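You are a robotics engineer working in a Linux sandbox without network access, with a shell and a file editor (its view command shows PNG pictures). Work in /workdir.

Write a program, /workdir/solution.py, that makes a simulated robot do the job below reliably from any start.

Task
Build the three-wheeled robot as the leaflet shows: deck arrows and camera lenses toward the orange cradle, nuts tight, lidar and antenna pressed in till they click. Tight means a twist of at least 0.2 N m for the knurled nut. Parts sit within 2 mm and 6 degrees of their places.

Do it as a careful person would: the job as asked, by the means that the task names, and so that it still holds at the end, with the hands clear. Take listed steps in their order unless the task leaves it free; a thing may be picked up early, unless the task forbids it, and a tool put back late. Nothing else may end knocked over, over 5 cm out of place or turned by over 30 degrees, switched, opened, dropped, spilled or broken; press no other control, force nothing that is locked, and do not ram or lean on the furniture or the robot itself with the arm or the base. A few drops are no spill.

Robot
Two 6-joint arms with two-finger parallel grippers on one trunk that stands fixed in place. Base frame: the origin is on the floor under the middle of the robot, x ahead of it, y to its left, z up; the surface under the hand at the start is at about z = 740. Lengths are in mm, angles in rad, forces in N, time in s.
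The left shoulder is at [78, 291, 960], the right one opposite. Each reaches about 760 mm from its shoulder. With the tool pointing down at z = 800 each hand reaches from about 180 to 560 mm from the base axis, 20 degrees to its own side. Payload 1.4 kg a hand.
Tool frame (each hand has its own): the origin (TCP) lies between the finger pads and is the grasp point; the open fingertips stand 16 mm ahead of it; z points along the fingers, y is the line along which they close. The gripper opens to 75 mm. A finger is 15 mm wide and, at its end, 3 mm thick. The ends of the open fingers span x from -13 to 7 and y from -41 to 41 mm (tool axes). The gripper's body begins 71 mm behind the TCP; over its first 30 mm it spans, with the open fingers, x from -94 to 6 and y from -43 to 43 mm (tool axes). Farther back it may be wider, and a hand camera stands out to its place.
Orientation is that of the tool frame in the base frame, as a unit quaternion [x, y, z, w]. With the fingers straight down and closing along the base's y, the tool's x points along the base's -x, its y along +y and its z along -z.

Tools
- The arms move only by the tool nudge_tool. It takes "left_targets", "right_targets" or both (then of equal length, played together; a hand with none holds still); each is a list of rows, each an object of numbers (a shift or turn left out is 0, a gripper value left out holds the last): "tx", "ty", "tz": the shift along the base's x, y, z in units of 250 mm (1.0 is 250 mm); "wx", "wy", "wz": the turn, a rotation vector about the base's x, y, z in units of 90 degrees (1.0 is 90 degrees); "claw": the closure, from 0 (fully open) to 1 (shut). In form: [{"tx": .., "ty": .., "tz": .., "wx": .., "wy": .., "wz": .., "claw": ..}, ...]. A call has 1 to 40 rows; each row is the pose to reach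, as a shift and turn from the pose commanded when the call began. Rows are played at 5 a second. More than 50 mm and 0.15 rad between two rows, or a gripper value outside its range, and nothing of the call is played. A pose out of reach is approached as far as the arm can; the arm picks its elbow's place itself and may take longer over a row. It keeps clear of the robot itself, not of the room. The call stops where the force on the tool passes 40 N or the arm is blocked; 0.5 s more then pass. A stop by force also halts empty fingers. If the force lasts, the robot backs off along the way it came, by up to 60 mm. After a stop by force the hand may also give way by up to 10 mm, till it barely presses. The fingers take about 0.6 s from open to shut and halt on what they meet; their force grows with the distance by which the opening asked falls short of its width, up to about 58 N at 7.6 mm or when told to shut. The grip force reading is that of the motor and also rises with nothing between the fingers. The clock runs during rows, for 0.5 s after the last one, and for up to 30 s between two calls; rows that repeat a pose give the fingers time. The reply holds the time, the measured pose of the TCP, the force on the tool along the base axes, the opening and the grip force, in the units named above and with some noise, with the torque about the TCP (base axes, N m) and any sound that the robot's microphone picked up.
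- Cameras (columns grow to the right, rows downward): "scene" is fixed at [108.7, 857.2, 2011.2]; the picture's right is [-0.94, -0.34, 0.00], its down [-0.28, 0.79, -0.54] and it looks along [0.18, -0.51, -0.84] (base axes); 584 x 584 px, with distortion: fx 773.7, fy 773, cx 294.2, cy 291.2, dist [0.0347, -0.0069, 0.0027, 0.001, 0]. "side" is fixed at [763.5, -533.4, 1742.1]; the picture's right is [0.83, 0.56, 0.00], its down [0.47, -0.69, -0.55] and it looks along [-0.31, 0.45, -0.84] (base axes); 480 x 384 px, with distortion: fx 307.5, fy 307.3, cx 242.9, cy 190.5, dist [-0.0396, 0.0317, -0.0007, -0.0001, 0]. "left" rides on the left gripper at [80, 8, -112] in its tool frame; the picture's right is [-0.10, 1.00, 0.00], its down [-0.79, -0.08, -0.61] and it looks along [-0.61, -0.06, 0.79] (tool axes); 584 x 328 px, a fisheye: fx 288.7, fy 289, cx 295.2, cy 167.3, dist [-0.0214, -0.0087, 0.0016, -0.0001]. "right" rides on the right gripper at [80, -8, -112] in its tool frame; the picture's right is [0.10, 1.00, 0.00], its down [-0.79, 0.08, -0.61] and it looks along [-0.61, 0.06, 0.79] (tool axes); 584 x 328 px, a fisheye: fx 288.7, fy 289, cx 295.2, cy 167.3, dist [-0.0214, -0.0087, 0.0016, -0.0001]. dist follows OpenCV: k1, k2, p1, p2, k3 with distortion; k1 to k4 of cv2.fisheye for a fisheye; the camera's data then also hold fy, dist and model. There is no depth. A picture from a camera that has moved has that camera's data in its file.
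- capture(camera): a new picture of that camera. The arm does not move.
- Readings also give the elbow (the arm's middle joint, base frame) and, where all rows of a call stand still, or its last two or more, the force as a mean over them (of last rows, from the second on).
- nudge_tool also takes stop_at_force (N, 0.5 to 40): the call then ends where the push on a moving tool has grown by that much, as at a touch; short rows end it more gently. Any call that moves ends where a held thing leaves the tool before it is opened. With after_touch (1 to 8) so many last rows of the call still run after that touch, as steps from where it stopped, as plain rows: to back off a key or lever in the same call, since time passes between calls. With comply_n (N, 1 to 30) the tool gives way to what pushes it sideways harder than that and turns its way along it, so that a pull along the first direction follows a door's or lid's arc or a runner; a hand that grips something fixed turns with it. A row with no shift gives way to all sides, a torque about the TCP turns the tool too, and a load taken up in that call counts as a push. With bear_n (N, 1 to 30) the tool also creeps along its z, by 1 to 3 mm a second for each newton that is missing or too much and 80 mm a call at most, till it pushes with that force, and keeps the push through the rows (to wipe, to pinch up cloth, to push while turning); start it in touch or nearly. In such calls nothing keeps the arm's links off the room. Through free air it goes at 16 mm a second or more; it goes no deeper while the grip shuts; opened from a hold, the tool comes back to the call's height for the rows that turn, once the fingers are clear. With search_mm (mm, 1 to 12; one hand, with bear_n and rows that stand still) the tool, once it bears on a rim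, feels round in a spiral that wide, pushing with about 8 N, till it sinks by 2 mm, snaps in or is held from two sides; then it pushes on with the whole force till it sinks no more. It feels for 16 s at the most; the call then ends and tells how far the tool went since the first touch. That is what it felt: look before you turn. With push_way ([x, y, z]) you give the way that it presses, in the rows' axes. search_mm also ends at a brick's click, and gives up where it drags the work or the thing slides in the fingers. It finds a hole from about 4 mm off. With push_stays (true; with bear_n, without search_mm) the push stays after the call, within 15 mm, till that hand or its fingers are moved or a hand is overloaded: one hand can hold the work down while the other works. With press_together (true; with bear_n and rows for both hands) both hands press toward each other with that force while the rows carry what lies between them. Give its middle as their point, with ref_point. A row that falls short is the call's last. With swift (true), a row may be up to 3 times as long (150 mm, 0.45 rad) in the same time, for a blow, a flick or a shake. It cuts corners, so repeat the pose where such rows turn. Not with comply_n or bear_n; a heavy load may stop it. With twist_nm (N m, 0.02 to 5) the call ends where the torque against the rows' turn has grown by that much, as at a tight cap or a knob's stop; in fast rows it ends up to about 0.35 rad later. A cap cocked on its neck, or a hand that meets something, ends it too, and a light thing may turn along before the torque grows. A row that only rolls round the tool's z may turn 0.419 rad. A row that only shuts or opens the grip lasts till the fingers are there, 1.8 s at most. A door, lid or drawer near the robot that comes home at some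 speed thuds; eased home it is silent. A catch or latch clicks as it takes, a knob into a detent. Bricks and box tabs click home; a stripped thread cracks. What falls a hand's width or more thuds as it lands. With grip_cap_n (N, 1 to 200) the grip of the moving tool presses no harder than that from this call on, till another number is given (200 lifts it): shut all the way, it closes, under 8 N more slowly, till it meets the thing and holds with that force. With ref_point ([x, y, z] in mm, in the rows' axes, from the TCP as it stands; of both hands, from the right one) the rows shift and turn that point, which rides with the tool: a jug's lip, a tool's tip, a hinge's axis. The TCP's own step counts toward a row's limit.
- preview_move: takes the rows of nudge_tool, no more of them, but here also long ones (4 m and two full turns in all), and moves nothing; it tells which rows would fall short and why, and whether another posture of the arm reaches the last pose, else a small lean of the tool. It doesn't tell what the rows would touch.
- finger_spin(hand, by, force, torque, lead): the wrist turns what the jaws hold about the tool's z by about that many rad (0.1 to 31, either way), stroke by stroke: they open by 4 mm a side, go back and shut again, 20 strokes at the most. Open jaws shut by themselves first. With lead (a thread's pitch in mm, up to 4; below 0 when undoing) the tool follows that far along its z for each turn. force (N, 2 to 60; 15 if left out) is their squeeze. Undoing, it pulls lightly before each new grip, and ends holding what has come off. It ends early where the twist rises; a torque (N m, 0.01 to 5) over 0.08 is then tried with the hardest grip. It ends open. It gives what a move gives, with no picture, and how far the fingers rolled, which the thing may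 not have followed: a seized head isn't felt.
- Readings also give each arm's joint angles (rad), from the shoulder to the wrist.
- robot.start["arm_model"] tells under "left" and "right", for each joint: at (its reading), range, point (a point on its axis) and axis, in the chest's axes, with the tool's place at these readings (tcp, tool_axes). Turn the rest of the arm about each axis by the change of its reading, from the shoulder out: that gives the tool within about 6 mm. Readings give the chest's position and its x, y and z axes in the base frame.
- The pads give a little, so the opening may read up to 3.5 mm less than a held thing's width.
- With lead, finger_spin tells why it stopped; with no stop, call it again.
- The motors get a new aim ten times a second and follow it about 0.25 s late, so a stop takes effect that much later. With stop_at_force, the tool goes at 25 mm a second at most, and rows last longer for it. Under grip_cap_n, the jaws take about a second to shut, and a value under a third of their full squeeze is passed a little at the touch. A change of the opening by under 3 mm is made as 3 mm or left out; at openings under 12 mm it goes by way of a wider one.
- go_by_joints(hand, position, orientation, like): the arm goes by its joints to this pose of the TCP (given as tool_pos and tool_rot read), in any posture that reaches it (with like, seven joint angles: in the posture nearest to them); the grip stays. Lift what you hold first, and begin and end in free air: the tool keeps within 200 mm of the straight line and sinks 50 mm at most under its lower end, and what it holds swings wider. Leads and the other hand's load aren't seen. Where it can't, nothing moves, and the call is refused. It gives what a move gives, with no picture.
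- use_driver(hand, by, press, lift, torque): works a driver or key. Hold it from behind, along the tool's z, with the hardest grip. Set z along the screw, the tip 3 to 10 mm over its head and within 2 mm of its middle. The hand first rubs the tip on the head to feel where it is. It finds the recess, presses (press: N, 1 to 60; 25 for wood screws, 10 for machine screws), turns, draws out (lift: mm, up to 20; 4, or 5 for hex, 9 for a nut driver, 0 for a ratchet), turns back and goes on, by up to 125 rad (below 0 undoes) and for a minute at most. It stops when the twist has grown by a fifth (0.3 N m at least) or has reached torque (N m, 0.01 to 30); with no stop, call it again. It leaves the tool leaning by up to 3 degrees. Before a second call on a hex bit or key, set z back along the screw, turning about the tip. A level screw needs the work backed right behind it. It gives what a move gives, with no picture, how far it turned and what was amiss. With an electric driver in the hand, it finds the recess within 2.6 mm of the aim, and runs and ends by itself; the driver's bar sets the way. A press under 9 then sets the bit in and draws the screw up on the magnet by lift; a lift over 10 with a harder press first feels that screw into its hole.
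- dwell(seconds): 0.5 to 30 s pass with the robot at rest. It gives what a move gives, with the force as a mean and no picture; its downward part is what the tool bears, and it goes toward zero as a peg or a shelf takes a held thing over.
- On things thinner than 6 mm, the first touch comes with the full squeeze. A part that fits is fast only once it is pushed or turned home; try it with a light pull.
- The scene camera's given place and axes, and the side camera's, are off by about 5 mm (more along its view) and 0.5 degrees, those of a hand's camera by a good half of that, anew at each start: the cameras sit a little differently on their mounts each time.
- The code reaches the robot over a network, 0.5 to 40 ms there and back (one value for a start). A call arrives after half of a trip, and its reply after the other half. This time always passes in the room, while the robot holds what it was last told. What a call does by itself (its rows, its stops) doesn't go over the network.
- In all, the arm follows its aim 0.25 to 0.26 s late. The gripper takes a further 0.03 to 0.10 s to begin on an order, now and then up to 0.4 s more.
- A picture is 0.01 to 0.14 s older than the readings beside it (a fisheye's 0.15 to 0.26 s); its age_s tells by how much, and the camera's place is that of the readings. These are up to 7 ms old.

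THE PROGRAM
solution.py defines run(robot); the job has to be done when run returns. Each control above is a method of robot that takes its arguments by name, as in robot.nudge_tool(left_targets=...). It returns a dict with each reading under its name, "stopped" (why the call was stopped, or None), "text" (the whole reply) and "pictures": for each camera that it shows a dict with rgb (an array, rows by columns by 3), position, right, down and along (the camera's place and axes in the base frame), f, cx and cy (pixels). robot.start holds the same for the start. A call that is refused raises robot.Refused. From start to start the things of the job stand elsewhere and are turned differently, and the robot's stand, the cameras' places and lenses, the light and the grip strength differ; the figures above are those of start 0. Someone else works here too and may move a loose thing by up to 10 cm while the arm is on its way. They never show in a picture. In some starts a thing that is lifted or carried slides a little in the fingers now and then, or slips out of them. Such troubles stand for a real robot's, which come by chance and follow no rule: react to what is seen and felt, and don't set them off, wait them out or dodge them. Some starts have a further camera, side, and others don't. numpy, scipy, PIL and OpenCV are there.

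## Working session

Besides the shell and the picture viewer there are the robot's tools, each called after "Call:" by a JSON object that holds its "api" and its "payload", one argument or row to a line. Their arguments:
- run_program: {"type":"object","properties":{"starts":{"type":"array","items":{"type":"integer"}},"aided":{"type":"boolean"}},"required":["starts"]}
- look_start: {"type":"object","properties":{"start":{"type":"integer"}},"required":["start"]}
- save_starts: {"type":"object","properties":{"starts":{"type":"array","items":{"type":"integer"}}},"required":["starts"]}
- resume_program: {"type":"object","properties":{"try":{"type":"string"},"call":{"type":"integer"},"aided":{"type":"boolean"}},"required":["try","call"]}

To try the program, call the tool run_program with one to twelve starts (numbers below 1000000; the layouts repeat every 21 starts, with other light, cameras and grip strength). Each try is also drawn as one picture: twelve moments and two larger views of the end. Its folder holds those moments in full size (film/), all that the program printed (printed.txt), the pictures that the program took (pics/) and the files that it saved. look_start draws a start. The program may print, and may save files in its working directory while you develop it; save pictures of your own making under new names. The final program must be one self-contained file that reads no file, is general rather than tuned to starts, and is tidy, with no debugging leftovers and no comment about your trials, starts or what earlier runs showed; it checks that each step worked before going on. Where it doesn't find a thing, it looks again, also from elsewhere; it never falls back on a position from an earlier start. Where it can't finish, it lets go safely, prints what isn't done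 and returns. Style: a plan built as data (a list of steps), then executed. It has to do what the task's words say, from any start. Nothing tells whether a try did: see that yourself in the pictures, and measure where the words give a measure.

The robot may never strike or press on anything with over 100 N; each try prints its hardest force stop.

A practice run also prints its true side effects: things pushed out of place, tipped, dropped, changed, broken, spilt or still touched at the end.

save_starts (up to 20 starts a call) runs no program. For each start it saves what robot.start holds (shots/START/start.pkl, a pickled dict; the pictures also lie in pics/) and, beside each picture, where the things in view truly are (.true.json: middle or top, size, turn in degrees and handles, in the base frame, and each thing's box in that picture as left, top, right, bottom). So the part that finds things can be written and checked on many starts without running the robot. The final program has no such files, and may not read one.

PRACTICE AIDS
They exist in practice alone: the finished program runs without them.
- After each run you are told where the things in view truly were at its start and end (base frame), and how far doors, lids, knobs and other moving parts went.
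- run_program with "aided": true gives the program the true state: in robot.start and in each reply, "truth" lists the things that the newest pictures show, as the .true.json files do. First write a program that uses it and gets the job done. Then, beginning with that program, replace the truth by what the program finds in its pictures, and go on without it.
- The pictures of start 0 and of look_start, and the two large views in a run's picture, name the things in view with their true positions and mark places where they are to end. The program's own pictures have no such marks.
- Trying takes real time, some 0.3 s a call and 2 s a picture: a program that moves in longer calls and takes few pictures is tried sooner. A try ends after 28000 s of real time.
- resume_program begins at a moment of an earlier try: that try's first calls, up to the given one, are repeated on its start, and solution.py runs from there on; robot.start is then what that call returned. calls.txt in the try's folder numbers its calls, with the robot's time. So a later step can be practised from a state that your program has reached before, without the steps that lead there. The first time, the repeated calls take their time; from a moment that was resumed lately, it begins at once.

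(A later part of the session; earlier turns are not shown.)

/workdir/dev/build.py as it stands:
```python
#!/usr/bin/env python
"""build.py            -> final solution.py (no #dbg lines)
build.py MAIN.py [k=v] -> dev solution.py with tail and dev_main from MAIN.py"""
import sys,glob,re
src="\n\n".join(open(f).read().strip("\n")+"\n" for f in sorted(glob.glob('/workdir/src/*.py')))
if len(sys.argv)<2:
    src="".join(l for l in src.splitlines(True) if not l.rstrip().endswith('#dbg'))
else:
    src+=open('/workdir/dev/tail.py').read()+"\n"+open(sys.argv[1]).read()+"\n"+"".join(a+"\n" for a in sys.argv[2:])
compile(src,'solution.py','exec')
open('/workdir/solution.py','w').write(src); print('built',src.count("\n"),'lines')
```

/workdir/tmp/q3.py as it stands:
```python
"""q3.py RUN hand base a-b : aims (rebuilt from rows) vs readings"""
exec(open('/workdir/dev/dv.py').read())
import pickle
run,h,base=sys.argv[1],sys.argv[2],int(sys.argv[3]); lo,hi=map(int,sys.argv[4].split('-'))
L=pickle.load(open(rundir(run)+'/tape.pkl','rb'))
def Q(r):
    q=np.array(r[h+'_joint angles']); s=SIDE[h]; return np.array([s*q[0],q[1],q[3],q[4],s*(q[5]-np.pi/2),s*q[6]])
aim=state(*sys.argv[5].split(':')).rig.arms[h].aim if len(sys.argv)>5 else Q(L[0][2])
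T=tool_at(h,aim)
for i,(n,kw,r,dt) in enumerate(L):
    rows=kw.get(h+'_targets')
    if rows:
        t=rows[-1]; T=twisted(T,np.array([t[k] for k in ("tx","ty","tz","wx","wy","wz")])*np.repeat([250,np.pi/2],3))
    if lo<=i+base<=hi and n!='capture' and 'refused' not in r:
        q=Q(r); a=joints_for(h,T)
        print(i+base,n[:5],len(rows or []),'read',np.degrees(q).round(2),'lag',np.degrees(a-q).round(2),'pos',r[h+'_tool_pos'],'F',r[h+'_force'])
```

View /workdir/runs/035_start95/film.png

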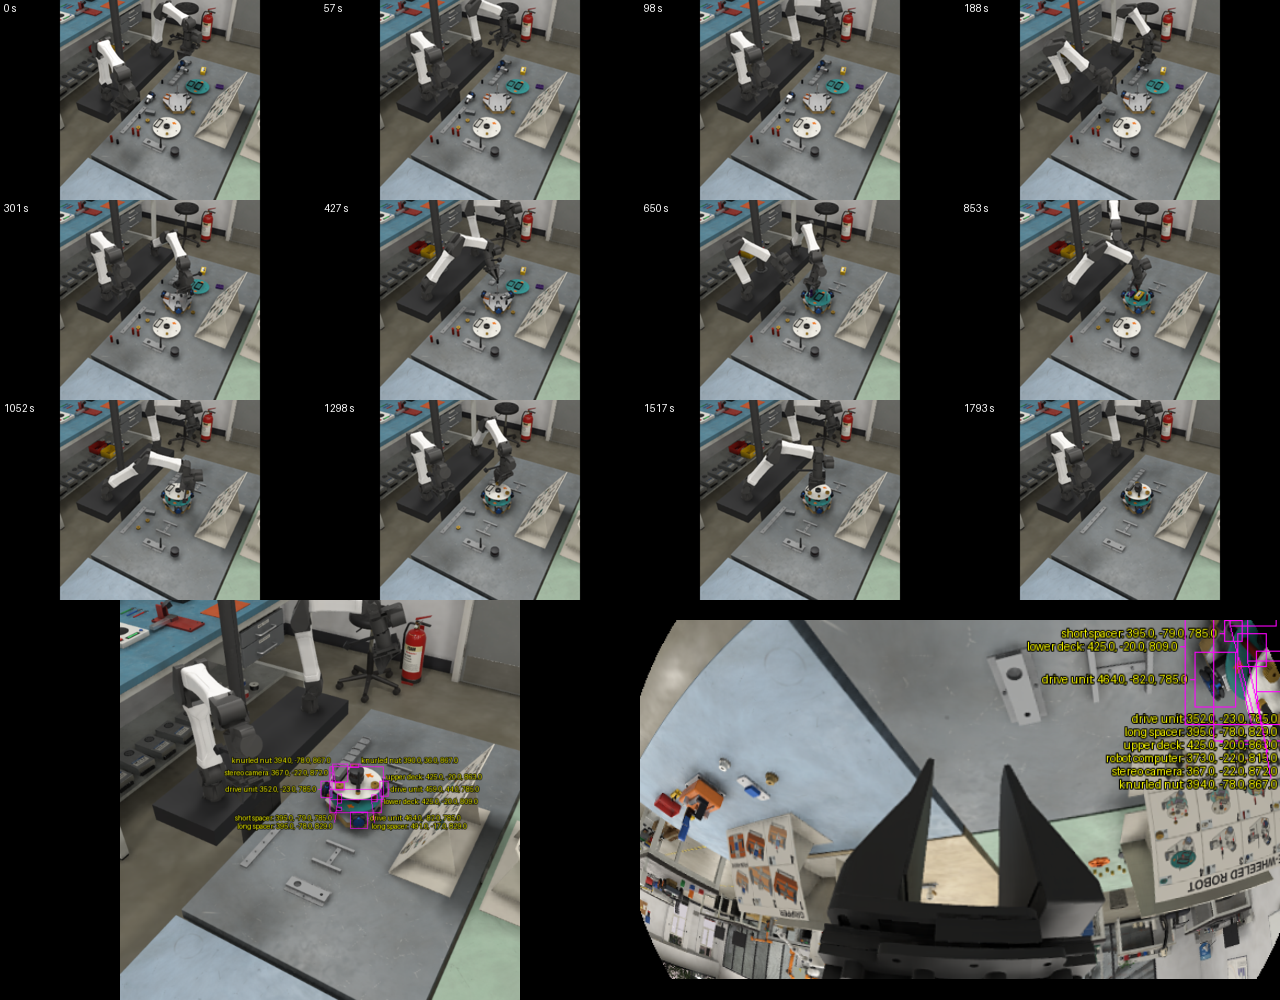

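```bash
cd /workdir && W=190 ./n 035 "  swing\|  rub\|  see\|checkpoint\|height\|hover\|\] plan\|\] down\|gripped"
```

```text
/workdir/runs/035_start95
[61 113s] === STEP 0 drive
[61 113s] move left 35.10 True [345.59 -18.27 785. ] [-65.77 57.18 67.57 59.58 1.47 22.64] [-45.24 46.22 81.09 48.04 -4.71 -45.24]
[70 132s] pick miss [-0.22 -1.65 0.42 0.02 0.04 0.05] above 34.83 opening 51.10
[84 161s] approach [-1.18 -0.46 4.62 2.77 3.76 -0.14] lean [ 2.93 3.83 -0. ]
[100 193s] verify 0.66 [ 0.1 -0.07 0.23 0.12 -0.1 -0.25] 0.66 [ 0.08 -0.03 0.29 0.54 -0.05 -0.32]
[100 194s] === STEP 1 drive
[100 195s] move left 35.10 False [280.57 78.15 761.81] [ 7.17 19.6 132.63 27.78 -2.92 7.11] [-56.65 35.16 112.83 37.6 -9.39 62.96]
[107 204s] pick miss [-0.31 0.86 -0.43 0.08 0.21 -0.31] above 35.51 opening 51.10
[118 235s] set down [ 0.25 -0.24 0.32 0.12 -0.21 -0.09]
[123 241s] move right 35.10 True [463.02 -85.32 785. ] [ 54.23 48.19 84.01 38.14 -11.18 -3.27] [22.07 52.88 70.1 58.03 -0.12 82.22]
[131 253s] pick miss [ 0.86 0.27 0.62 0.01 0.17 -0.15] above 37.00 opening 51.10
[145 287s] approach [0.61 1.15 6.24 1.99 3.99 0.26] lean [ 1.84 4.46 -0. ]
[154 300s] verify 0.71 [ 0.19 0.46 0.19 -0.23 0.07 -0.15] 0.71 [ 0.15 0.47 0.25 -0.28 0.2 -0.19]
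[154 301s] === STEP 2 drive
[154 301s] move left 35.10 True [463.21 49.91 785.01] [ 39.9 34.27 113.78 44.25 1.29 -18.18] [-36.39 57.2 61.51 62. 0.51 83.69]
[162 314s] pick miss [-0.6 0.73 -0.06 0.08 -0.04 -0.18] above 35.64 opening 51.10
[174 339s] approach [-2.29 -0.11 4.05 4.56 0.92 -0.1 ] lean [ 4.78 0.63 -0. ]
[191 379s] verify 0.65 [ 0.06 -0.06 0.04 -0.61 -0.52 0.53] 0.65 [ 0.16 -0.07 0.13 -0.87 -1. 0.42]
[191 379s] === STEP 3 short
[191 381s] move right 14 True [490.24 -17.63 785. ] [ 58.71 40.91 118.38 -19.91 -38.3 -34.26] [ 29.47 39.88 112.85 -23.19 -12.3 -9.24]
[200 397s] pick miss [-0.92 -0.14 -0.42 -0.14 0.28 -0.06] above 25.90 opening 30.00
[214 429s] approach [-2.52 1.18 1.93 2.34 -3.94 -0. ] lean [ 2.38 -4.14 -0. ]
[228 461s] verify 0.76 [ 0.14 0.49 -0.08 -0.08 -0.21 -0. ] 0.76 [ 0.05 0.6 -0.01 -0.36 -0.59 -0. ]
[228 462s] === STEP 4 short
[228 466s] move right 14 True [391.11 39.84 785. ] [ 9.41 43.55 109.32 52.92 -1.5 1.68] [ 57.95 54.77 74.5 50.74 21.71 -92.17]
[235 477s] pick miss [ 0.51 -0.82 -0.31 0.13 0.16 -0.09] above 24.74 opening 27.00
[252 527s] approach [-1.33 1.61 1.85 4.44 -3.83 0. ] lean [ 3.38 -3.37 -0. ]
[281 611s] verify 0.70 [-0.33 -0.22 0.31 0.48 -0.13 0. ] 0.70 [-0.36 -0.25 0.31 1.14 -0.32 0. ]
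[281 611s] === STEP 5 short
[281 615s] move right 14 True [391.24 -74.57 784.98] [-48.89 51.95 90.44 59.78 -7.05 19.49] [ 18.45 40.27 103.4 35.76 -22.53 94.36]
[288 628s] pick miss [ 1.1 0.44 0.51 -0.07 0.27 -0.1 ] above 27.69 opening 30.00
[302 660s] approach [-1.55 0.53 3.88 2.55 -4.26 0. ] lean [ 2.34 -4.16 -0. ]
[313 690s] verify 0.73 [-0.23 0.23 0.01 -0.12 1.12 0. ] 0.74 [-0.37 0.2 0.15 -0.32 2.36 0. ]
[313 691s] === STEP 6 lower
[313 691s] move left 42.40 True [424.85 -18.13 800.01] [-4.46 45.69 90.29 42.05 29.81 84.52] [-35.1 45.66 78.9 37.81 24.67 50.98]
[320 701s] pick miss [ 0.21 0.5 -0.67 -0.07 0.1 0.22] above 16.02 opening 58.40
[335 730s] approach [-2.57 0.52 2.74 0.16 1.46 0. ] lean [ 0. 1.16 -0. ]
[350 773s] verify 0.78 [-0.13 -0.27 -0.54 -0.08 -0.12 -0.29] 0.80 [-0.15 -0.4 -0.73 -0.14 -0.15 -0.31]
[350 774s] === STEP 7 computer
[350 774s] move left 33.00 True [372.73 -17.17 804.61] [ -1.02 58.82 69.31 24.05 -5.95 -10.84] [-39.48 34.27 96.46 29.93 23.39 46.58]
[358 782s] pick miss [-4.86 -1.49 -1.05 0.24 -0.82 -0.04] above 18.53 opening 49.00
[375 816s] approach [-0.84 0.52 5.62 1.71 2.62 0.06] lean [ 1.68 2.77 -0. ]
[384 850s] centre [-0.39 -0.52 -0.33 0.51 0.54 -0.46]
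[390 862s] verify 0.72 [-0.77 -0.9 0.39 -0.74 1.19 -0.53] 0.72 [-0.82 -1.03 0.42 -0.93 1.35 -0.55]
[390 863s] === STEP 8 battery
[390 863s] move left 35.30 True [432.82 -18.04 804.37] [21.38 40.22 98.8 43.32 21.41 96.54] [-37.19 48.59 68.08 50.27 18.35 51.07]
[397 872s] pick miss [-0.3 -1.08 0.14 0.06 0.04 -0.03] above 17.80 opening 51.30
[411 897s] approach [-1.62 0.6 5.55 1.4 3.13 0.21] lean [ 1.48 2.92 -0. ]
[428 968s] centre [ 0.41 0. -3.09 0.36 -0.06 0.14]
[430 987s] press 5 [430.82 -14.12 841.9 ] F (2.30 -1.30 6.80) (-0.02 0.04 0.00) lag [ 0.08 2.73 1.18 1.69 -1.04 -0.13] 0
[431 990s] press 11 [430.26 -13.35 838.52] F (0.90 -0.80 10.40) (0.00 -0.10 -0.03) lag [ 0.06 4.36 2.28 2.9 -1.53 -0.14] 0
[434 998s] pressed [ 0.76 -1.29 0.11 0.14 -0.29 0.16]
[439 1007s] verify 0.83 [ 0.39 -1.07 -0.38 0.18 0.29 -0.02] 0.84 [ 0.32 -1.7 -0.86 -0.04 0.39 -0.03]
[439 1008s] === STEP 9 long
[439 1013s] move right 14 True [490.27 -18.83 828.99] [ -7.49 25.84 127.55 24.68 30. 83.43] [ 29.85 45.26 78.5 30.74 -14.5 -26.05]
[447 1026s] pick miss [ 0.34 -0.93 0.18 -0.1 -0.17 -0.13] above 37.00 opening 27.00
[461 1060s] approach [-1.75 -0.02 3.17 2.55 -4.34 0. ] lean [ 2.34 -4.16 -0. ]
[476 1117s] verify 0.81 [-0.53 -0.44 -0.41 -0.64 0.56 -0. ] 0.83 [-0.54 -0.45 -0.48 -0.69 0.62 -0. ]
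[476 1117s] === STEP 10 long
[476 1125s] move right 14 True [391.74 39.03 828.95] [-15.42 17.52 140.21 10.37 18.72 53.63] [ 42.7 44.34 77.96 42.79 -16.65 -44.18]
[483 1138s] pick miss [ 0.19 0.16 -1.03 -0.1 0.08 -0.01] above 37.00 opening 30.00
[498 1175s] approach [-2.37 -0.03 2.77 3.2 -3.66 0. ] lean [ 3.34 -3.42 -0. ]
[512 1232s] verify 0.76 [-0.4 -0.61 -0.04 -1.28 0.15 -0. ] 0.78 [-0.43 -0.5 -0.29 -1.49 0.13 -0. ]
[512 1233s] === STEP 11 long
[512 1240s] move right 14 True [391.2 -75.16 829.06] [-57.5 29.76 121.45 33.56 -3.69 47.42] [24.11 33.81 97.46 48.64 -7.54 99.46]
[519 1253s] pick miss [ 0.88 -0.45 0.69 0.27 0.36 -0.13] above 37.00 opening 30.00
[533 1278s] approach [-1.17 0.45 2.14 2.18 -4.1 0. ] lean [ 2.35 -4.16 -0. ]
[543 1311s] verify 0.77 [-0.01 0.17 -0.34 -0. 0.4 -0. ] 0.78 [-0.02 0.2 -0.33 0.02 0.39 -0. ]
[543 1311s] === STEP 12 upper
[543 1312s] move right 37.00 True [424. -18.29 853.99] [ 8.29 38.04 105.03 19.98 13.57 35.83] [39.86 43.2 69.68 60.28 20.7 69.03]
[550 1319s] pick miss [ 1.09 -0.83 0.09 0. 0. 0. ] above 18.45 opening 53.00
[565 1347s] approach [-1.09 0.45 3.85 -0.06 1.23 0.17] lean [ 0.01 1.16 -0. ]
[575 1378s] verify 0.84 [-0.28 0.45 0.31 -0.29 -0.18 0.46] 0.85 [-0.32 0.5 0.37 -0.33 -0.2 0.43]
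[575 1378s] === STEP 13 nut
[575 1378s] move right 26.20 True [489.9 -18.49 864.77] [ 13.79 72.66 52.74 46.9 -29.51 102.68] [ 45.97 50.18 66.08 57.02 28.54 -105.54]
[583 1388s] pick miss [ 0.91 0.29 -0.83 0.02 -0.15 -0.08] above 18.18 opening 37.20
[599 1428s] approach [-2.5 0.51 1.58 1.87 -2.95 0.01] lean [ 1.87 -3.33 -0. ]
[611 1480s] verify 0.82 [ 0.06 0.48 0.98 0.05 0.54 -0. ] 0.83 [ 0.2 0.73 1.24 0.71 -0.05 0. ]
[612 1483s] stroke right 150.00 lean 37.50 [ 0. -0. 8.] ((25.00 58.00 45.00 71.00 -37.00 -78.00) (40.00 63.00 34.00 80.00 37.00 84.00))
[619 1492s] pick miss [ 3.1 -0.24 -0.21 -0.07 0.35 0.12] above 21.26 opening 42.20
[682 2048s] tighten 0.26
[685 2061s] tighten 0.20
[688 2078s] tighten 0.62
[691 2094s] tighten 0.56
[696 2104s] verify 0.86 [ 0.63 0.86 -0.42 0.07 -0.12 0. ] 0.86 [ 1.94 1.64 -1.34 0.43 -0.57 0. ]
[696 2106s] === STEP 14 nut
[696 2106s] move right 26.20 True [390.92 37.75 864.65] [ -2.77 39.71 110.84 41.62 -8.18 36.9 ] [ 34.39 47.53 64.38 68.02 -15.36 94.25]
[704 2116s] pick miss [ 1.42 -0.43 -1.24 -0.16 0.13 0.03] above 17.76 opening 42.20
[718 2148s] approach [-0.36 0.5 3.37 2.5 -2.9 0. ] lean [ 2.7 -2.7 -0. ]
[727 2168s] verify 0.80 [-0.2 0.16 0.53 0.9 0.4 0. ] 0.81 [-0.32 0.35 0.65 1.67 0.65 0. ]
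[728 2170s] stroke left 210.00 lean 0.00 [0. 0. 9.8] ((-32.00 37.00 78.00 66.00 1.00 -92.00) (-43.00 34.00 82.00 64.00 1.00 107.00))
[736 2179s] pick miss [ 0.86 -1.24 0.18 0.16 0.21 -0. ] above 16.74 opening 39.20
[774 2505s] tighten 0.33
[777 2527s] tighten 0.27
[782 2538s] verify 0.68 [-0.27 -0.11 -0.12 0.45 0.04 0. ] 0.68 [-0.27 -0.1 -0.36 0.95 0.29 0. ]
[782 2540s] === STEP 15 nut
[782 2540s] move right 26.20 True [390.41 -75.94 864.56] [ 0.69 22.02 137.1 21.92 1.07 -94.65] [ 39.59 31.26 87.31 62.33 -0.44 -95.42]
[789 2550s] pick miss [-0.08 1.41 -0.45 -0.2 -0.06 0.25] above 16.81 opening 42.20
[804 2589s] approach [-0.9 1.2 3.12 1.82 -2.93 0. ] lean [ 1.91 -3.31 -0. ]
[813 2618s] verify 0.61 [-0.03 0.24 0.68 0.29 -0.55 0. ] 0.61 [ 0.02 0.27 0.73 0.35 -0.76 0. ]
[814 2622s] stroke right 210.00 lean 0.00 [ 0. -0. 9.8] ((39.00 31.00 87.00 62.00 -1.00 -96.00) (27.00 30.00 89.00 62.00 -0.00 102.00))
[821 2631s] pick miss [ 1.32 0.6 0.62 -0.17 0.46 -0.11] above 16.64 opening 37.20
[874 3185s] tighten 0.12
[877 3205s] tighten 0.33
[880 3227s] tighten 0.26
[883 3251s] tighten 0.39
[886 3269s] tighten 0.57
[891 3283s] verify 0.71 [-0.45 0.63 -0.05 0.11 0.1 0. ] 0.72 [-0.66 0.62 -0.14 -0.04 0.94 -0. ]
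[891 3284s] === STEP 16 antenna
[891 3285s] move right 8.30 True [454.51 -69.8 869.27] [-13.14 51.84 72.36 47.81 12.18 51.82] [29.61 41.13 64.98 60. -0.94 -2.36]
[894 3292s] relocate (antenna) ([ 514.52 -407.47 754.02])
[900 3303s] move right 8.30 True [454.69 -69.73 869.26] [-10.25 55.67 65.11 52.14 -1.21 -36.67] [29.6 40.66 65.37 60.07 -0.94 -2.37]
[907 3313s] pick miss [-0.27 0.95 0.61 -0.14 0.14 -0.1 ] above 37.00 opening 24.30
[920 3338s] TROUBLE the right arm does not reach that far
[923 3346s] TEXT (right hand out of reach, approached as far as the arm can: row 7 (row 7: joint 4 at its end (1 is at the shoulder); short by 4.0 mm and 0.0 rad))
[923 3346s] TROUBLE the right arm was stopped: right hand out of reach, approached as far as the arm can
[932 3365s] set down [-0.21 0.18 -1.64 -0.02 -0.02 0.06]
[937 3374s] move left 8.30 True [455.7 -69.08 869.17] [-52.55 23.82 128.16 -6.54 13.95 17.73] [-37.97 42.3 66.94 39. 20.75 28.48]
[947 3393s] pick miss [ 1.86 -0.39 -0.14 0.13 0.3 -0.01] above 37.00 opening 24.30
[961 3426s] approach [-0.56 -0.89 6.1 2.97 3.09 0. ] lean [ 3.03 3.29 -0. ]
[966 3481s] press 5 [452.72 -63.46 913.04] F (0.40 0.80 7.60) (-0.01 0.02 -0.02) lag [ 0.07 3.19 1.49 4.19 -1.37 -0.11] 0
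[967 3489s] press 11 [451.86 -62.51 911.29] F (-0.60 -0.50 13.50) (-0.01 0.00 0.04) lag [ 0.06 5.35 2.92 7.51 -2.32 -0.25] 0
[968 3497s] TEXT (heard: snap)
[968 3497s] press 17 [451.29 -61.32 908.98] F (-2.00 1.90 17.40) (0.01 -0.01 0.00) lag [ 0.04 7.38 4.42 10.82 -3.23 -0.28] 1
[974 3521s] verify 0.78 [ 0.25 0.09 -0.75 -0.34 0.04 -0. ] 0.83 [ 0.74 -1.6 -2.95 -0.17 0.11 -0. ]
[974 3521s] === STEP 17 lidar
[974 3522s] move right 46.20 True [423.59 -18.51 865.32] [-8.72 58.82 68.65 25.04 12.53 22.06] [39.39 27.86 91.87 33.17 10.53 19.63]
[985 3538s] pick miss [ 0.84 0.28 0.67 -0.01 0.11 0.06] above 34.05 opening 62.20
[999 3570s] approach [ 0.52 1.1 5.37 -1.69 3.09 -0.01] lean [-2.02 3.24 0. ]
[1013 3660s] press 5 [417.06 -18.53 924.59] F (-1.00 -0.90 9.30) (0.04 -0.04 0.00) lag [ 0.01 2.73 1.9 3.1 -1.15 0.04] 0
[1014 3666s] press 11 [416.2 -19.65 923.47] F (-0.60 -1.30 13.20) (0.00 -0.12 -0.01) lag [ 0.12 4.55 3.33 5.73 -1.69 0.15] 0
[1015 3673s] TEXT (heard: snap)
[1015 3673s] press 17 [414.11 -20.9 920.66] F (0.80 -0.40 19.70) (0.03 -0.09 -0.02) lag [ 0.08 6.37 4.42 8.52 -2.38 0.19] 1
[1019 3690s] verify 0.66 [-0.27 -0.02 -1.31 -0.25 1.02 -0. ] 0.68 [ 0.27 0.21 -2.08 -0.34 1.12 -0. ]
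[1019 3690s] === STEP 18 stereo
[1022 3696s] face -1.00 -0.13 0.74 [-159.78 -12.86 143.02]
[1022 3696s] move right 22.60 True [365.84 -20.9 858.51] [ 21.88 30.54 119.98 30.92 0.7 7.47] [ 45.89 43.12 67.43 70.41 -0.51 -46.57]
[1031 3706s] pick miss [ 1.23 -0.19 0.21 -0.04 -0.18 -0.06] above 19.59 opening 38.60
[1045 3741s] approach [-1.33 0.03 4.36 -1.11 2.48 -0.08] lean [-0.94 2.4 0. ]
[1054 3801s] centre [-0.05 0.39 0.35 -0.27 0.15 0.57]
[1060 3821s] verify 0.56 [-0.31 0.1 0.56 -0.55 1.74 0.22] 0.67 [-4.01 -0.26 0.73 -0.73 6.13 -0.01]
[1064 3828s] verify 0.56 [ 0.24 0.04 0.54 -0.1 0.76 -0.35] 0.22 [ -2.61 3.05 14.51 5.28 -12.63 3.72]
```

```bash
cd /workdir && cp solution.py tmp/solution_035.py && cp -r src tmp/src_035 && printf 'def run(robot):\n    robot.dwell(seconds=0.5)\n' > solution.py
```

```text
(no output)
```

Call:
{"api": "resume_program", "payload": {
  "try": "035_start95",
  "call": 1
}}

```text
start 95: the program ran to its end; ended at 6 s after 1 calls; force stops 0; side effects: none; picture: runs/036_start95/film.png
truly, at the start (base frame, mm): drive unit middle [291.0, 340.0, 771.0], turned 180.0 degrees; drive unit middle [266.0, 450.0, 761.0], turned -122.0 degrees; drive unit middle [238.0, -81.0, 761.0], turned 91.0 degrees; short spacer middle [276.0, -499.0, 755.0], turned -147.0 degrees; short spacer middle [219.0, 136.0, 755.0], turned -60.0 degrees; short spacer middle [272.0, -258.0, 755.0], turned 172.0 degrees; long spacer middle [349.0, -390.0, 765.0], turned -138.0 degrees; long spacer middle [238.0, -505.0, 765.0], turned 133.0 degrees; long spacer middle [314.0, -393.0, 765.0], turned -81.0 degrees; lower deck middle [470.0, 215.0, 760.0], turned -90.0 degrees; upper deck middle [470.0, -255.0, 761.0], turned -90.0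 degrees; robot battery middle [430.0, 417.0, 755.0], turned -75.0 degrees; robot computer middle [611.0, 296.0, 751.0], turned 11.0 degrees; stereo camera middle [313.0, -193.0, 754.0], turned -166.0 degrees; knurled nut middle [336.0, -263.0, 748.0], turned 121.0 degrees; knurled nut middle [319.0, -344.0, 748.0], turned 90.0 degrees
truly, at the end (base frame, mm): drive unit middle [291.0, 340.0, 771.0], turned 180.0 degrees; drive unit middle [266.0, 450.0, 761.0], turned -122.0 degrees; drive unit middle [238.0, -81.0, 761.0], turned 91.0 degrees; short spacer middle [276.0, -499.0, 755.0], turned -147.0 degrees; short spacer middle [219.0, 136.0, 755.0], turned -60.0 degrees; short spacer middle [272.0, -258.0, 755.0], turned 172.0 degrees; long spacer middle [349.0, -390.0, 765.0], turned -138.0 degrees; long spacer middle [238.0, -505.0, 765.0], turned 133.0 degrees; long spacer middle [314.0, -393.0, 765.0], turned -81.0 degrees; lower deck middle [470.0, 215.0, 760.0], turned -90.0 degrees; upper deck middle [470.0, -255.0, 761.0], turned -90.0 degrees; robot battery middle [430.0, 417.0, 755.0], turned -75.0 degrees; robot computer middle [611.0, 296.0, 751.0], turned 11.0 degrees; stereo camera middle [313.0, -193.0, 754.0], turned -166.0 degrees; knurled nut middle [336.0, -263.0, 748.0], turned 121.0 degrees; knurled nut middle [319.0, -344.0, 748.0], turned 90.0 degrees
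```

```bash
cd /workdir && python dev/build.py
```

```text
built 2521 lines
```

```bash
cd /workdir && W=170 ./n 035 "  swing" | awk '/STEP 4 /,/STEP 5/; /STEP 16/,/set down/' | cut -c1-170; grep "  see" runs/035_start95/notes.txt | awk '{v=$(NF-1); if (v>2.2) print}' | sed 's/  */ /g' | head -20
```

```text
[228 462s] === STEP 4 short
[228 466s] plan short direct 0.80 best 0.80 pick 0.69 seat 0.46
[228 466s] move right 14 True [391.11 39.84 785. ] [ 9.41 43.55 109.32 52.92 -1.5 1.68] [ 57.95 54.77 74.5 50.74 21.71 -92.17]
[235 477s] pick miss [ 0.51 -0.82 -0.31 0.13 0.16 -0.09] above 24.74 opening 27.00
[237 479s] gripped 13.20 14 54.20
[240 485s] see (0.75) 1.73 0.70
[240 485s] see (0.86) 2.79 0.78
[240 486s] see (0.88) 4.81 0.74
[244 502s] see (0.55) 1.86 0.50
[244 502s] see (0.52) 3.78 0.42
[244 502s] see (0.43) 17.11 0.18
[246 513s] hover [-5.06 0.94 10.04 3.27 -3.52 0. ]
[249 517s] see (0.56 0.55) 2.39 0.49
[249 517s] see (0.58 0.49) 1.66 0.49
[249 517s] see (0.68 0.67) 1.92 0.62
[249 517s] see (0.84 0.52) 8.38 0.44
[249 517s] see (0.59 0.85) 8.41 0.48
[249 518s] see (0.89 0.55) 8.71 0.47
[252 527s] approach [-1.33 1.61 1.85 4.44 -3.83 0. ] lean [ 3.38 -3.37 -0. ]
[253 530s] rub 0 [-1.76 3.14 -2.06 4.08 -3.54 0. ] swing 7 lag [ 0.46 1.38 -0.5 0.21 -0.98 0.08]
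[254 532s] rub 1 [-1.28 0.01 -4.51 3.89 -3.43 0. ] swing 7.00 lag [-0.74 1.55 -0.39 0.2 -0.95 0.09]
[255 543s] down [ 0.79 -1.23 -95.28 -0.75 -0.5 -0. ] 5.72 to 0.00
[256 546s] rub 0 [ 0.28 1.07 -95.18 -0.86 -0.48 -0. ] swing 7 lag [ 0.61 2.05 0.03 -0.09 -1.07 0.03]
[257 549s] rub 1 [ 0.33 -1.72 -95.08 -0.88 -0.52 -0. ] swing 7.00 lag [-0.67 2. 0.04 -0.08 -1.12 0.03]
[258 552s] rub 2 [ 0.46 0.75 -95.02 -1.15 -0.79 -0. ] swing 8.08 lag [ 0.63 1.89 0.11 -0.12 -1.51 0.03]
[259 555s] rub 3 [ 0.38 -2.25 -95.08 -1.24 -0.74 -0. ] swing 9.30 lag [-1.01 1.97 0.16 -0.19 -1.52 0.13]
[260 559s] rub 4 [ 0.15 1.39 -95.09 -1.4 -0.92 -0. ] swing 10.30 lag [ 0.73 1.97 0.12 -0.21 -1.73 0.03]
[261 562s] rub 5 [ 0.4 -2.75 -95.2 -1.5 -1.04 -0. ] swing 11.04 lag [-1.29 1.9 0.2 -0.2 -1.9 0.04]
[262 565s] down [ 0.92 -2.07 -95.57 -1.59 -1.48 -0. ] 5.43 to 0.00
[263 567s] rub 0 [ 0.8 0.25 -94.87 -1.87 -1.79 -0. ] swing 7 lag [ 0.64 2. 0.11 -0.11 -1.46 0.01]
[264 570s] rub 1 [ 0.95 -2.39 -95.17 -1.88 -1.78 -0. ] swing 7.00 lag [-0.64 1.93 0.18 -0.1 -1.46 0. ]
[265 573s] rub 2 [ 0.67 0.53 -95.04 -2.23 -2.06 -0. ] swing 8.14 lag [ 0.61 1.91 0.19 -0.22 -1.87 0.01]
[266 576s] rub 3 [ 0.93 -2.51 -95.07 -2.29 -2.14 -0. ] swing 9.17 lag [-1.05 1.93 0.29 -0.22 -1.97 0.02]
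[267 579s] rub 4 [ 0.65 1.14 -95.29 -2.52 -2.24 -0. ] swing 10.16 lag [ 0.67 1.89 0.39 -0.4 -2.16 0.01]
[268 582s] rub 5 [ 0.68 -2.7 -95.56 -2.57 -2.18 -0. ] swing 10.89 lag [-1.29 1.92 0.54 -0.49 -2.14 0.02]
[269 586s] down [ 1.38 -2.06 -94.63 -1.14 -1.35 -0. ] 6.37 to 0.00
[270 590s] rub 0 [ 0.53 0.31 -95.14 -1.45 -1.43 -0. ] swing 7 lag [ 0.62 1.91 0.03 -0.06 -1.3 0.01]
[271 592s] rub 1 [ 0.67 -2.33 -95.34 -1.5 -1.41 -0. ] swing 7.00 lag [-0.66 1.88 0.18 -0.13 -1.31 0.03]
[272 595s] rub 2 [ 0.48 0.35 -95.21 -1.8 -1.67 -0. ] swing 8.14 lag [ 0.62 1.89 0.2 -0.22 -1.7 0.02]
[273 598s] rub 3 [ 0.73 -2.38 -95.26 -1.83 -1.64 -0. ] swing 9.27 lag [-1.05 1.96 0.3 -0.24 -1.69 0.12]
[274 600s] rub 4 [ 0.51 0.64 -95.2 -1.85 -1.71 -0. ] swing 10.38 lag [ 0.84 2.03 0.21 -0.23 -1.76 0.02]
[275 604s] rub 5 [ 0.72 -2.7 -95.27 -1.93 -1.79 -0. ] swing 11.38 lag [-1.31 1.89 0.32 -0.24 -1.88 0.02]
[281 611s] verify 0.70 [-0.33 -0.22 0.31 0.48 -0.13 0. ] 0.70 [-0.36 -0.25 0.31 1.14 -0.32 0. ]
[281 611s] checkpoint 
[281 611s] === STEP 5 short
[891 3284s] === STEP 16 antenna
[891 3285s] plan antenna direct 0.44 best 0.44 pick 0.32 seat 0.41
[891 3285s] move right 8.30 True [454.51 -69.8 869.27] [-13.14 51.84 72.36 47.81 12.18 51.82] [29.61 41.13 64.98 60. -0.94 -2.36]
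[894 3292s] relocate (antenna) ([ 514.52 -407.47 754.02])
[900 3303s] plan antenna direct 0.44 best 0.44 pick 0.29 seat 0.41
[900 3303s] move right 8.30 True [454.69 -69.73 869.26] [-10.25 55.67 65.11 52.14 -1.21 -36.67] [29.6 40.66 65.37 60.07 -0.94 -2.37]
[907 3313s] pick miss [-0.27 0.95 0.61 -0.14 0.14 -0.1 ] above 37.00 opening 24.30
[909 3315s] gripped 8.30 8.30 54.00
[912 3320s] see (0.75) 2.42 0.68
[912 3320s] see (0.82) 7.79 0.60
[912 3320s] see (0.69) 7.57 0.47
[915 3328s] see (0.77) 2.04 0.71
[915 3328s] see (0.81) 6.07 0.64
[915 3328s] see (0.68) 6.50 0.50
[917 3335s] hover [-3.59 0.07 7.09 -2.22 3.25 -0. ]
[920 3338s] see (0.77 0.82) 2.27 0.73
[920 3338s] see (0.69 0.80) 1.65 0.70
[920 3338s] see (0.81 0.85) 2.65 0.75
[920 3338s] TROUBLE the right arm does not reach that far
[923 3346s] TEXT (right hand out of reach, approached as far as the arm can: row 7 (row 7: joint 4 at its end (1 is at the shoulder); short by 4.0 mm and 0.0 rad))
[923 3346s] TROUBLE the right arm was stopped: right hand out of reach, approached as far as the arm can
[927 3350s] see (0.83) 0.76 0.81
[927 3350s] see (0.87) 5.13 0.72
[927 3351s] see (0.61) 4.85 0.47
[930 3360s] see (0.76) 0.87 0.73
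[930 3360s] see (0.76) 3.21 0.67
[930 3361s] see (0.67) 2.08 0.62
[932 3365s] set down [-0.21 0.18 -1.64 -0.02 -0.02 0.06]
[83 158s] see (0.00 0.60) 3.42 0.35
[139 272s] see (0.51) 23.03 0.26
[144 284s] see (0.43 0.00) 22.08 0.11
[240 485s] see (0.86) 2.79 0.78
[240 486s] see (0.88) 4.81 0.74
[244 502s] see (0.52) 3.78 0.42
[244 502s] see (0.43) 17.11 0.18
[249 517s] see (0.56 0.55) 2.39 0.49
[249 517s] see (0.84 0.52) 8.38 0.44
[249 517s] see (0.59 0.85) 8.41 0.48
[249 518s] see (0.89 0.55) 8.71 0.47
[293 635s] see (0.82) 4.44 0.69
[293 636s] see (0.72) 13.52 0.47
[296 643s] see (0.82) 3.05 0.73
[296 643s] see (0.56) 18.06 0.31
[301 658s] see (0.80 0.90) 3.20 0.76
[329 718s] see (0.76) 6.74 0.57
[329 718s] see (0.77) 6.79 0.58
[365 791s] see (0.56) 6.17 0.38
[384 849s] see (0.49 0.00) 18.70 0.14
```

```bash
cd /workdir && W=200 ./n 035 "  rub\|  see" | awk '/STEP 13/,/STEP 16/' | grep -B7 -A1 "tighten" | grep -v "^--" | sed 's/lag \[[^]]*\]//' | cut -c1-140
```

```text
[674 2015s] swing 36.00 h 0.49 M (-0.08 -0.05 0.12) 25.70 14.60  off [3.59 0.56 0.86]
[675 2022s] swing 72.00 h 0.40 M (-0.08 -0.12 0.09) 25.70 14.50  off [ 2.78 1.77 -0.52]
[676 2029s] swing 108.00 h 0.31 M (-0.11 -0.01 0.27) 25.80 15.50  off [ 1.14 2.08 -0.13]
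[677 2035s] swing 66.00 h 0.22 M (-0.01 -0.02 -0.06) 42.80 0.00  off [-3.17 -1.03 -1.81]
[679 2036s] swing 84.00 h 0.22 M (0.04 -0.03 0.07) 42.80 0.10  off [-1.1 2.91 -0.08]
[680 2037s] swing 66.00 h 0.22 M (-0.03 0.04 -0.07) 42.80 0.00  off [ 0.09 -3.67 -0.23]
[682 2048s] swing 84.00 h 0.22 M (-0.05 -0.02 0.33) 25.60 29.90  off [ 1.07 2.08 -0.9 ]
[682 2048s] tighten 0.26
[683 2051s] swing 66.00 h 0.22 M (-0.06 0.08 -0.12) 42.60 0.00  off [ 1.33 -3.23 0.44]
[685 2061s] swing 84.00 h 0.22 M (0.00 -0.03 0.27) 25.90 42.50  off [ 0.85 2.11 -0.23]
[685 2061s] tighten 0.20
[686 2065s] swing 66.00 h 0.22 M (-0.07 0.06 -0.07) 42.80 0.10  off [ 1.46 -2.94 0.34]
[688 2078s] swing 84.00 h 0.22 M (0.17 0.09 0.69) 25.40 53.40  off [ 1.1 1.84 -0.64]
[688 2078s] tighten 0.62
[689 2082s] swing 66.00 h 0.22 M (-0.01 -0.04 -0.09) 42.40 0.10  off [-1.76 -1.7 -0.03]
[691 2094s] swing 84.00 h 0.22 M (0.04 0.03 0.63) 25.40 51.70  off [-1.53 1.72 -0.59]
[691 2094s] tighten 0.56
[696 2104s] verify 0.86 [ 0.63 0.86 -0.42 0.07 -0.12 0. ] 0.86 [ 1.94 1.64 -1.34 0.43 -0.57 0. ]
[766 2460s] swing 72.00 h 0.53 M (0.19 -0.05 0.07) 25.80 15.60  off [-2.29 -0.46 0.68]
[767 2468s] swing 108.00 h 0.44 M (0.05 -0.19 0.13) 25.80 15.50  off [-1.24 -0.78 1.16]
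[768 2477s] swing 144.00 h 0.35 M (0.00 -0.06 0.25) 26.20 17.70  off [ 0.3 -0.83 0.68]
[769 2481s] swing 96.00 h 0.26 M (-0.08 0.00 -0.05) 39.20 0.00  off [1.37 1.1 0.46]
[771 2488s] swing 114.00 h 0.26 M (0.01 -0.01 0.07) 39.20 0.10  off [ 1.03 -1.61 1.3 ]
[772 2492s] swing 96.00 h 0.26 M (0.08 0.01 -0.07) 39.20 0.10  off [1.1 1.2 0.3]
[774 2505s] swing 114.00 h 0.26 M (0.00 0.07 0.40) 25.60 25.00  off [ 1.93 -0.16 0.72]
[774 2505s] tighten 0.33
[775 2510s] swing 96.00 h 0.26 M (-0.03 -0.05 -0.08) 39.50 0.00  off [-0.72 0.72 -0.34]
[777 2527s] swing 114.00 h 0.26 M (-0.04 0.02 0.34) 25.40 31.70  off [ 0.82 -0.08 -0.06]
[777 2527s] tighten 0.27
[782 2538s] verify 0.68 [-0.27 -0.11 -0.12 0.45 0.04 0. ] 0.68 [-0.27 -0.1 -0.36 0.95 0.29 0. ]
[866 3143s] swing 144.00 h -1.71 M (0.10 0.01 0.06) 23.80 0.30  off [12.26 2.25 -1.66]
[867 3151s] swing 180.00 h -1.80 M (0.03 -0.02 0.05) 23.80 0.50  off [10.84 2.76 -1.21]
[868 3158s] swing 210.00 h -1.89 M (-0.06 -0.05 0.05) 23.80 1.00  off [ 8.72 1.71 -1.21]
[869 3167s] swing 96.00 h -1.96 M (-0.04 -0.01 -0.07) 35.80 0.10  off [10.78 1.34 -0.43]
[871 3171s] swing 114.00 h -1.96 M (0.02 -0.02 0.06) 35.80 0.00  off [ 0.82 -1.52 -0.54]
[872 3173s] swing 96.00 h -1.96 M (0.04 -0.10 -0.06) 35.80 0.00  off [-0.36 1.28 -0.17]
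[874 3185s] swing 114.00 h -1.96 M (-0.08 0.07 0.18) 26.00 31.10  off [ 0.91 0.21 -0.05]
[874 3185s] tighten 0.12
[875 3189s] swing 96.00 h -1.96 M (0.00 -0.09 -0.06) 36.00 0.00  off [0.43 1.38 0.38]
[877 3205s] swing 114.00 h -1.96 M (0.12 0.12 0.39) 25.60 33.00  off [ 1.09 -0.25 0.42]
[877 3205s] tighten 0.33
[878 3210s] swing 96.00 h -1.96 M (0.01 -0.07 -0.08) 35.60 0.10  off [ 0.09 1.09 -0.61]
[880 3227s] swing 114.00 h -1.96 M (0.05 0.17 0.32) 25.40 50.90  off [ 2.75 -0.37 -0.4 ]
[880 3227s] tighten 0.26
[881 3232s] swing 96.00 h -1.96 M (0.01 -0.12 -0.04) 35.30 0.10  off [ 1.02 1.3 -0.37]
[883 3251s] swing 114.00 h -1.96 M (-0.02 0.04 0.45) 25.90 54.10  off [ 1.79 0.05 -0.17]
[883 3251s] tighten 0.39
[884 3256s] swing 96.00 h -1.96 M (-0.02 -0.05 -0.05) 35.90 0.00  off [0.58 1.3 0.36]
[886 3269s] swing 114.00 h -1.96 M (0.03 0.03 0.63) 25.40 54.00  off [ 1.38 -0.56 0.87]
[886 3269s] tighten 0.57
[891 3283s] verify 0.71 [-0.45 0.63 -0.05 0.11 0.1 0. ] 0.72 [-0.66 0.62 -0.14 -0.04 0.94 -0. ]
```

```bash
cd /workdir && python tmp/q3.py 035 right 0 909-926 | cut -c1-200; W=200 ./n 035 "  rub\|  see" | awk '/STEP 15/,/STEP 16/' | grep  "swing\|height" | sed 's/M ([^ ]* [^ ]* /M (/' | cut -c1-140 | head -48
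```

```text
909 nudge 2 read [-11.57  56.61  61.71  56.78  -4.23 -40.11] lag [-0.   -0.33 -0.1  -0.2   0.21 -0.13] pos [518.7, -410.5, 797.6] F [0.3, 0.4, -0.1]
910 nudge 10 read [-11.52  53.69  56.49  64.4   -4.23 -39.99] lag [-0.02 -1.82 -1.71  1.39  0.23 -0.2 ] pos [520.1, -409.5, 843.8] F [0.4, 0.9, -2.6]
911 dwell 0 read [-11.52  53.69  56.49  64.52  -4.23 -39.99] lag [-0.02 -1.82 -1.71  1.28  0.23 -0.2 ] pos [519.8, -409.4, 844.1] F [0.5, 0.1, -2.8]
913 nudge 15 read [29.28 43.37 55.69 69.21 -2.62 -3.72] lag [-0.17  0.51 -0.69  0.86  0.74  0.86] pos [457.5, -71.3, 928.2] F [-2.3, -0.9, -2.0]
914 dwell 0 read [29.28 43.37 55.69 69.21 -2.62 -3.72] lag [-0.17  0.51 -0.69  0.86  0.74  0.86] pos [457.5, -71.3, 928.2] F [-1.6, -1.7, -0.9]
916 nudge 0 read [29.28 43.37 55.69 69.21 -2.51 -3.72] lag [-0.17  0.51 -0.69  0.86  0.62  0.86] pos [457.7, -71.4, 928.2] F [-2.3, -1.4, -1.6]
917 nudge 4 read [29.22 49.5  46.12 76.89 -1.82 -4.18] lag [-0.46  1.9  -2.46  1.77  0.77 -0.92] pos [459.3, -74.7, 923.4] F [-7.1, -3.6, -2.5]
918 dwell 0 read [29.22 49.5  46.01 77.01 -1.71 -4.18] lag [-0.46  1.9  -2.35  1.65  0.65 -0.92] pos [459.0, -75.0, 923.4] F [-7.5, -3.6, -2.3]
921 nudge 0 read [29.11 49.62 45.89 77.01 -1.71 -4.18] lag [-0.34  1.78 -2.24  1.65  0.65 -0.92] pos [459.4, -75.2, 923.5] F [-7.3, -3.3, -2.5]
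922 nudge 2 read [29.11 49.62 45.89 77.01 -1.71 -4.18] lag [-0.34  1.78 -2.24  1.65  0.65 -0.92] pos [459.5, -75.2, 923.5] F [-7.5, -3.0, -3.5]
923 nudge 10 read [29.11 53.4  30.88 87.78 -1.71 -4.3 ] lag [  0.35 -11.08  15.75 -11.71   0.66   1.11] pos [460.5, -75.1, 957.7] F [-7.3, -3.6, -2.2]
924 go_by 0 read [29.11 53.29 31.   87.89 -1.82 -4.18] lag [  0.35 -10.97  15.64 -11.82   0.78   1.  ] pos [459.7, -74.9, 957.6] F [-4.1, -2.6, -3.1]
925 nudge 2 read [29.11 53.29 31.   87.89 -1.88 -4.18] lag [  0.35 -10.97  15.64 -11.82   0.83   1.  ] pos [459.7, -74.8, 957.6] F [-5.4, -3.0, -2.5]
926 dwell 0 read [29.11 53.4  30.88 87.89 -1.88 -4.18] lag [  0.35 -11.08  15.75 -11.82   0.83   1.  ] pos [459.8, -74.8, 957.7] F [-5.3, -3.5, -1.8]
[822 2637s] swing 0.00 h 6.02 M (-0.04) 35.80 0.00 lag [ 0.03 -2.07 1.28 -0.97 -0.65 -1.86] off [-3.75 -0.94 0.18]
[823 2655s] swing 210.00 h 6.02 M (0.08) 26.50 16.00 lag [ 0.05 -1.89 0.76 -0. 1.24 2.5 ] off [-4.44 1.12 -0.61]
[824 2665s] swing 0.00 h 5.49 M (-0.07) 36.50 0.10 lag [-0.02 -1.66 0.64 -0.68 -0.71 -1.91] off [-2.83 1.04 0.48]
[825 2678s] swing 210.00 h 5.49 M (0.09) 25.90 13.20 lag [-0.07 -1.87 0.83 -0.1 1.05 2.11] off [-4.9 1.14 -0.29]
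[826 2686s] swing 0.00 h 4.97 M (-0.05) 35.90 0.10 lag [ 0.08 -1.62 0.7 -0.83 -0.92 -1.92] off [-3.96 1.48 1.09]
[828 2687s] height 4.97
[829 2703s] swing 210.00 h 4.97 M (0.09) 26.40 15.90 lag [-0.14 -1.8 0.72 -0.09 1.07 2.23] off [-5.89 0.96 -0.03]
[830 2715s] swing 0.00 h 4.45 M (-0.04) 35.40 0.20 lag [ 0.07 -1.83 0.99 -0.75 -0.82 -2.04] off [-3.8 -0.06 0.95]
[831 2733s] swing 210.00 h 4.45 M (0.08) 26.20 15.20 lag [-0.08 -1.67 0.58 0.08 1.05 2.11] off [-4.94 0.84 0.03]
[832 2745s] swing 0.00 h 3.92 M (-0.02) 36.20 0.10 lag [-0.03 -1.95 1.09 -0.96 -0.65 -1.87] off [-2.67 0.19 0.39]
[833 2764s] swing 210.00 h 3.92 M (0.09) 25.80 16.70 lag [ 0.04 -1.98 0.89 -0.15 1.11 2.61] off [-4.3 0.95 -0.74]
[834 2774s] swing 0.00 h 3.40 M (-0.04) 35.80 0.00 lag [ 0.05 -2.05 1.05 -0.83 -0.53 -1.91] off [-3.01 0.1 -0.5 ]
[836 2776s] height 3.37
[837 2794s] swing 210.00 h 3.37 M (0.08) 26.40 17.00 lag [ 0.05 -1.97 0.64 0.05 1.06 2.5 ] off [-3.76 1.22 -1.39]
[838 2808s] swing 0.00 h 2.85 M (-0.02) 35.40 0.10 lag [ 0.18 -1.78 0.53 -0.59 -0.66 -1.94] off [-3.97 1.66 -0.86]
[839 2827s] swing 210.00 h 2.85 M (0.06) 25.90 13.70 lag [ 0.02 -1.9 0.54 0.2 1.05 2.21] off [-4.2 0.96 -1.71]
[840 2843s] swing 0.00 h 2.32 M (-0.01) 35.90 0.10 lag [ 0.18 -1.77 0.68 -0.56 -0.71 -1.77] off [-4.27 0.67 -0.09]
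[841 2862s] swing 210.00 h 2.32 M (0.06) 26.20 15.00 lag [-0.1 -2.08 0.99 -0.19 1.13 2.27] off [-5.37 1.1 -0.97]
[842 2886s] swing 0.00 h 1.80 M (-0.16) 36.00 0.10 lag [-1.03 -1.55 1.38 2.18 3.35 -2.34] off [ 14.44 -16.83 2.37]
[844 2893s] height 1.25
[845 2918s] swing 210.00 h 1.25 M (0.07) 25.20 10.60 lag [ 0.37 -1.85 0.93 -0.62 -0.37 2.13] off [ 5.26 1.73 -1.16]
[846 2940s] swing 0.00 h 0.72 M (-0.16) 36.00 0.00 lag [-0.83 -1.38 1.52 3.2 3.49 -5.28] off [ 13.01 -19.59 4.33]
[847 2951s] swing 43.38 h 0.72 M (0.06) 24.10 0.10 lag [-0.77 1.75 -1.21 2.7 2.33 2. ] off [11.02 -2.47 1.26]
[848 2965s] swing 79.38 h 0.61 M (0.14) 24.80 12.10 lag [-0.31 1.44 -0.72 2.64 1.23 1.26] off [ 9.19 -2.1 1.13]
[849 2977s] swing 115.38 h 0.52 M (0.13) 25.00 6.10 lag [-0.11 -1.76 1.06 1.32 0.24 1.18] off [11.25 -0.6 1.53]
[850 2985s] swing 151.38 h 0.43 M (0.11) 25.00 6.80 lag [-0.02 -1.65 0.93 1.05 -0.4 2.17] off [10.38 1.98 1.07]
[851 2993s] swing 187.38 h 0.34 M (0.08) 25.00 6.20 lag [ 0.2 -1.69 0.97 -0.02 -2.03 2.21] off [7.64 2.9 0.86]
[852 3001s] swing 210.00 h 0.25 M (0.06) 25.00 5.80 lag [ 0.82 -1.7 1.07 -1.07 -2.3 1.83] off [6.61 1.98 0.61]
[853 3023s] swing 0.00 h 0.20 M (-0.14) 35.80 0.00 lag [-1.17 -1.17 1.06 3.01 3.09 -2.91] off [ 14.54 -18.76 3.87]
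[854 3033s] swing 36.00 h 0.20 M (0.10) 23.90 1.00 lag [-0.78 1.65 -0.95 2.08 2.43 1.86] off [10.37 -2.31 1.88]
[855 3041s] swing 72.00 h 0.11 M (0.08) 25.00 6.10 lag [-0.36 1.54 -0.77 2.51 1.63 2.16] off [ 9.04 -2.26 1.58]
[856 3050s] swing 108.00 h 0.02 M (0.08) 25.00 6.20 lag [-0.1 -1.31 0.4 1.88 0.75 2.01] off [10.75 -1.19 1.88]
[857 3058s] swing 144.00 h -0.07 M (0.11) 25.00 6.20 lag [-0.03 -1.53 0.67 1.37 -0.28 1.99] off [10.58 1.35 0.92]
[858 3066s] swing 180.00 h -0.16 M (0.10) 25.00 5.70 lag [ 0.18 -1.41 0.52 0.72 -0.54 2.41] off [8.68 2.74 0.77]
[859 3075s] swing 210.00 h -0.25 M (0.08) 24.80 5.40 lag [ 0.86 -1.48 0.64 -0.57 -2.2 1.94] off [6.21 1.95 0.38]
[860 3097s] swing 0.00 h -0.33 M (-0.38) 29.40 0.00 lag [-0.95 -1.67 1.58 4.6 2.79 -5.87] off [ 11.44 -24.89 3.47]
[862 3109s] height -1.44
[863 3119s] swing 36.00 h -1.44 M (0.02) 23.40 0.00 lag [-1.07 1.58 0.2 3.96 3.39 2.09] off [ 19.65 -12.52 5.31]
[864 3128s] swing 72.00 h -1.53 M (0.04) 23.60 0.10 lag [-0.58 1.4 -0.33 3.26 2. 1.72] off [14.27 -2.48 1.84]
[865 3136s] swing 108.00 h -1.62 M (0.09) 23.80 0.60 lag [-0.2 -1.41 0.76 2.09 0.7 1.83] off [13.24 -0.6 2.39]
[866 3143s] swing 144.00 h -1.71 M (0.06) 23.80 0.30 lag [ 0.02 -1.9 0.72 1.88 -0.22 1.96] off [12.26 2.25 -1.66]
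[867 3151s] swing 180.00 h -1.80 M (0.05) 23.80 0.50 lag [ 0.22 -1.68 0.58 0.82 -1.15 2. ] off [10.84 2.76 -1.21]
[868 3158s] swing 210.00 h -1.89 M (0.05) 23.80 1.00 lag [ 0.9 -1.61 0.58 -0.61 -2.9 2.04] off [ 8.72 1.71 -1.21]
[869 3167s] swing 96.00 h -1.96 M (-0.07) 35.80 0.10 lag [ 0.17 -1.52 0.23 2.13 -0.53 -2.03] off [10.78 1.34 -0.43]
[871 3171s] swing 114.00 h -1.96 M (0.06) 35.80 0.00 lag [-0.23 1.36 -1.26 1.21 0.48 1.41] off [ 0.82 -1.52 -0.54]
[872 3173s] swing 96.00 h -1.96 M (-0.06) 35.80 0.00 lag [ 0.16 1.33 -1.18 0.89 -0.92 -1.86] off [-0.36 1.28 -0.17]
[874 3185s] swing 114.00 h -1.96 M (0.18) 26.00 31.10 lag [-0.53 -1.57 0.13 -0.02 -0.92 2.55] off [ 0.91 0.21 -0.05]
[875 3189s] swing 96.00 h -1.96 M (-0.06) 36.00 0.00 lag [ 0.16 1.62 -1.43 1.27 -0.81 -1.74] off [0.43 1.38 0.38]
```

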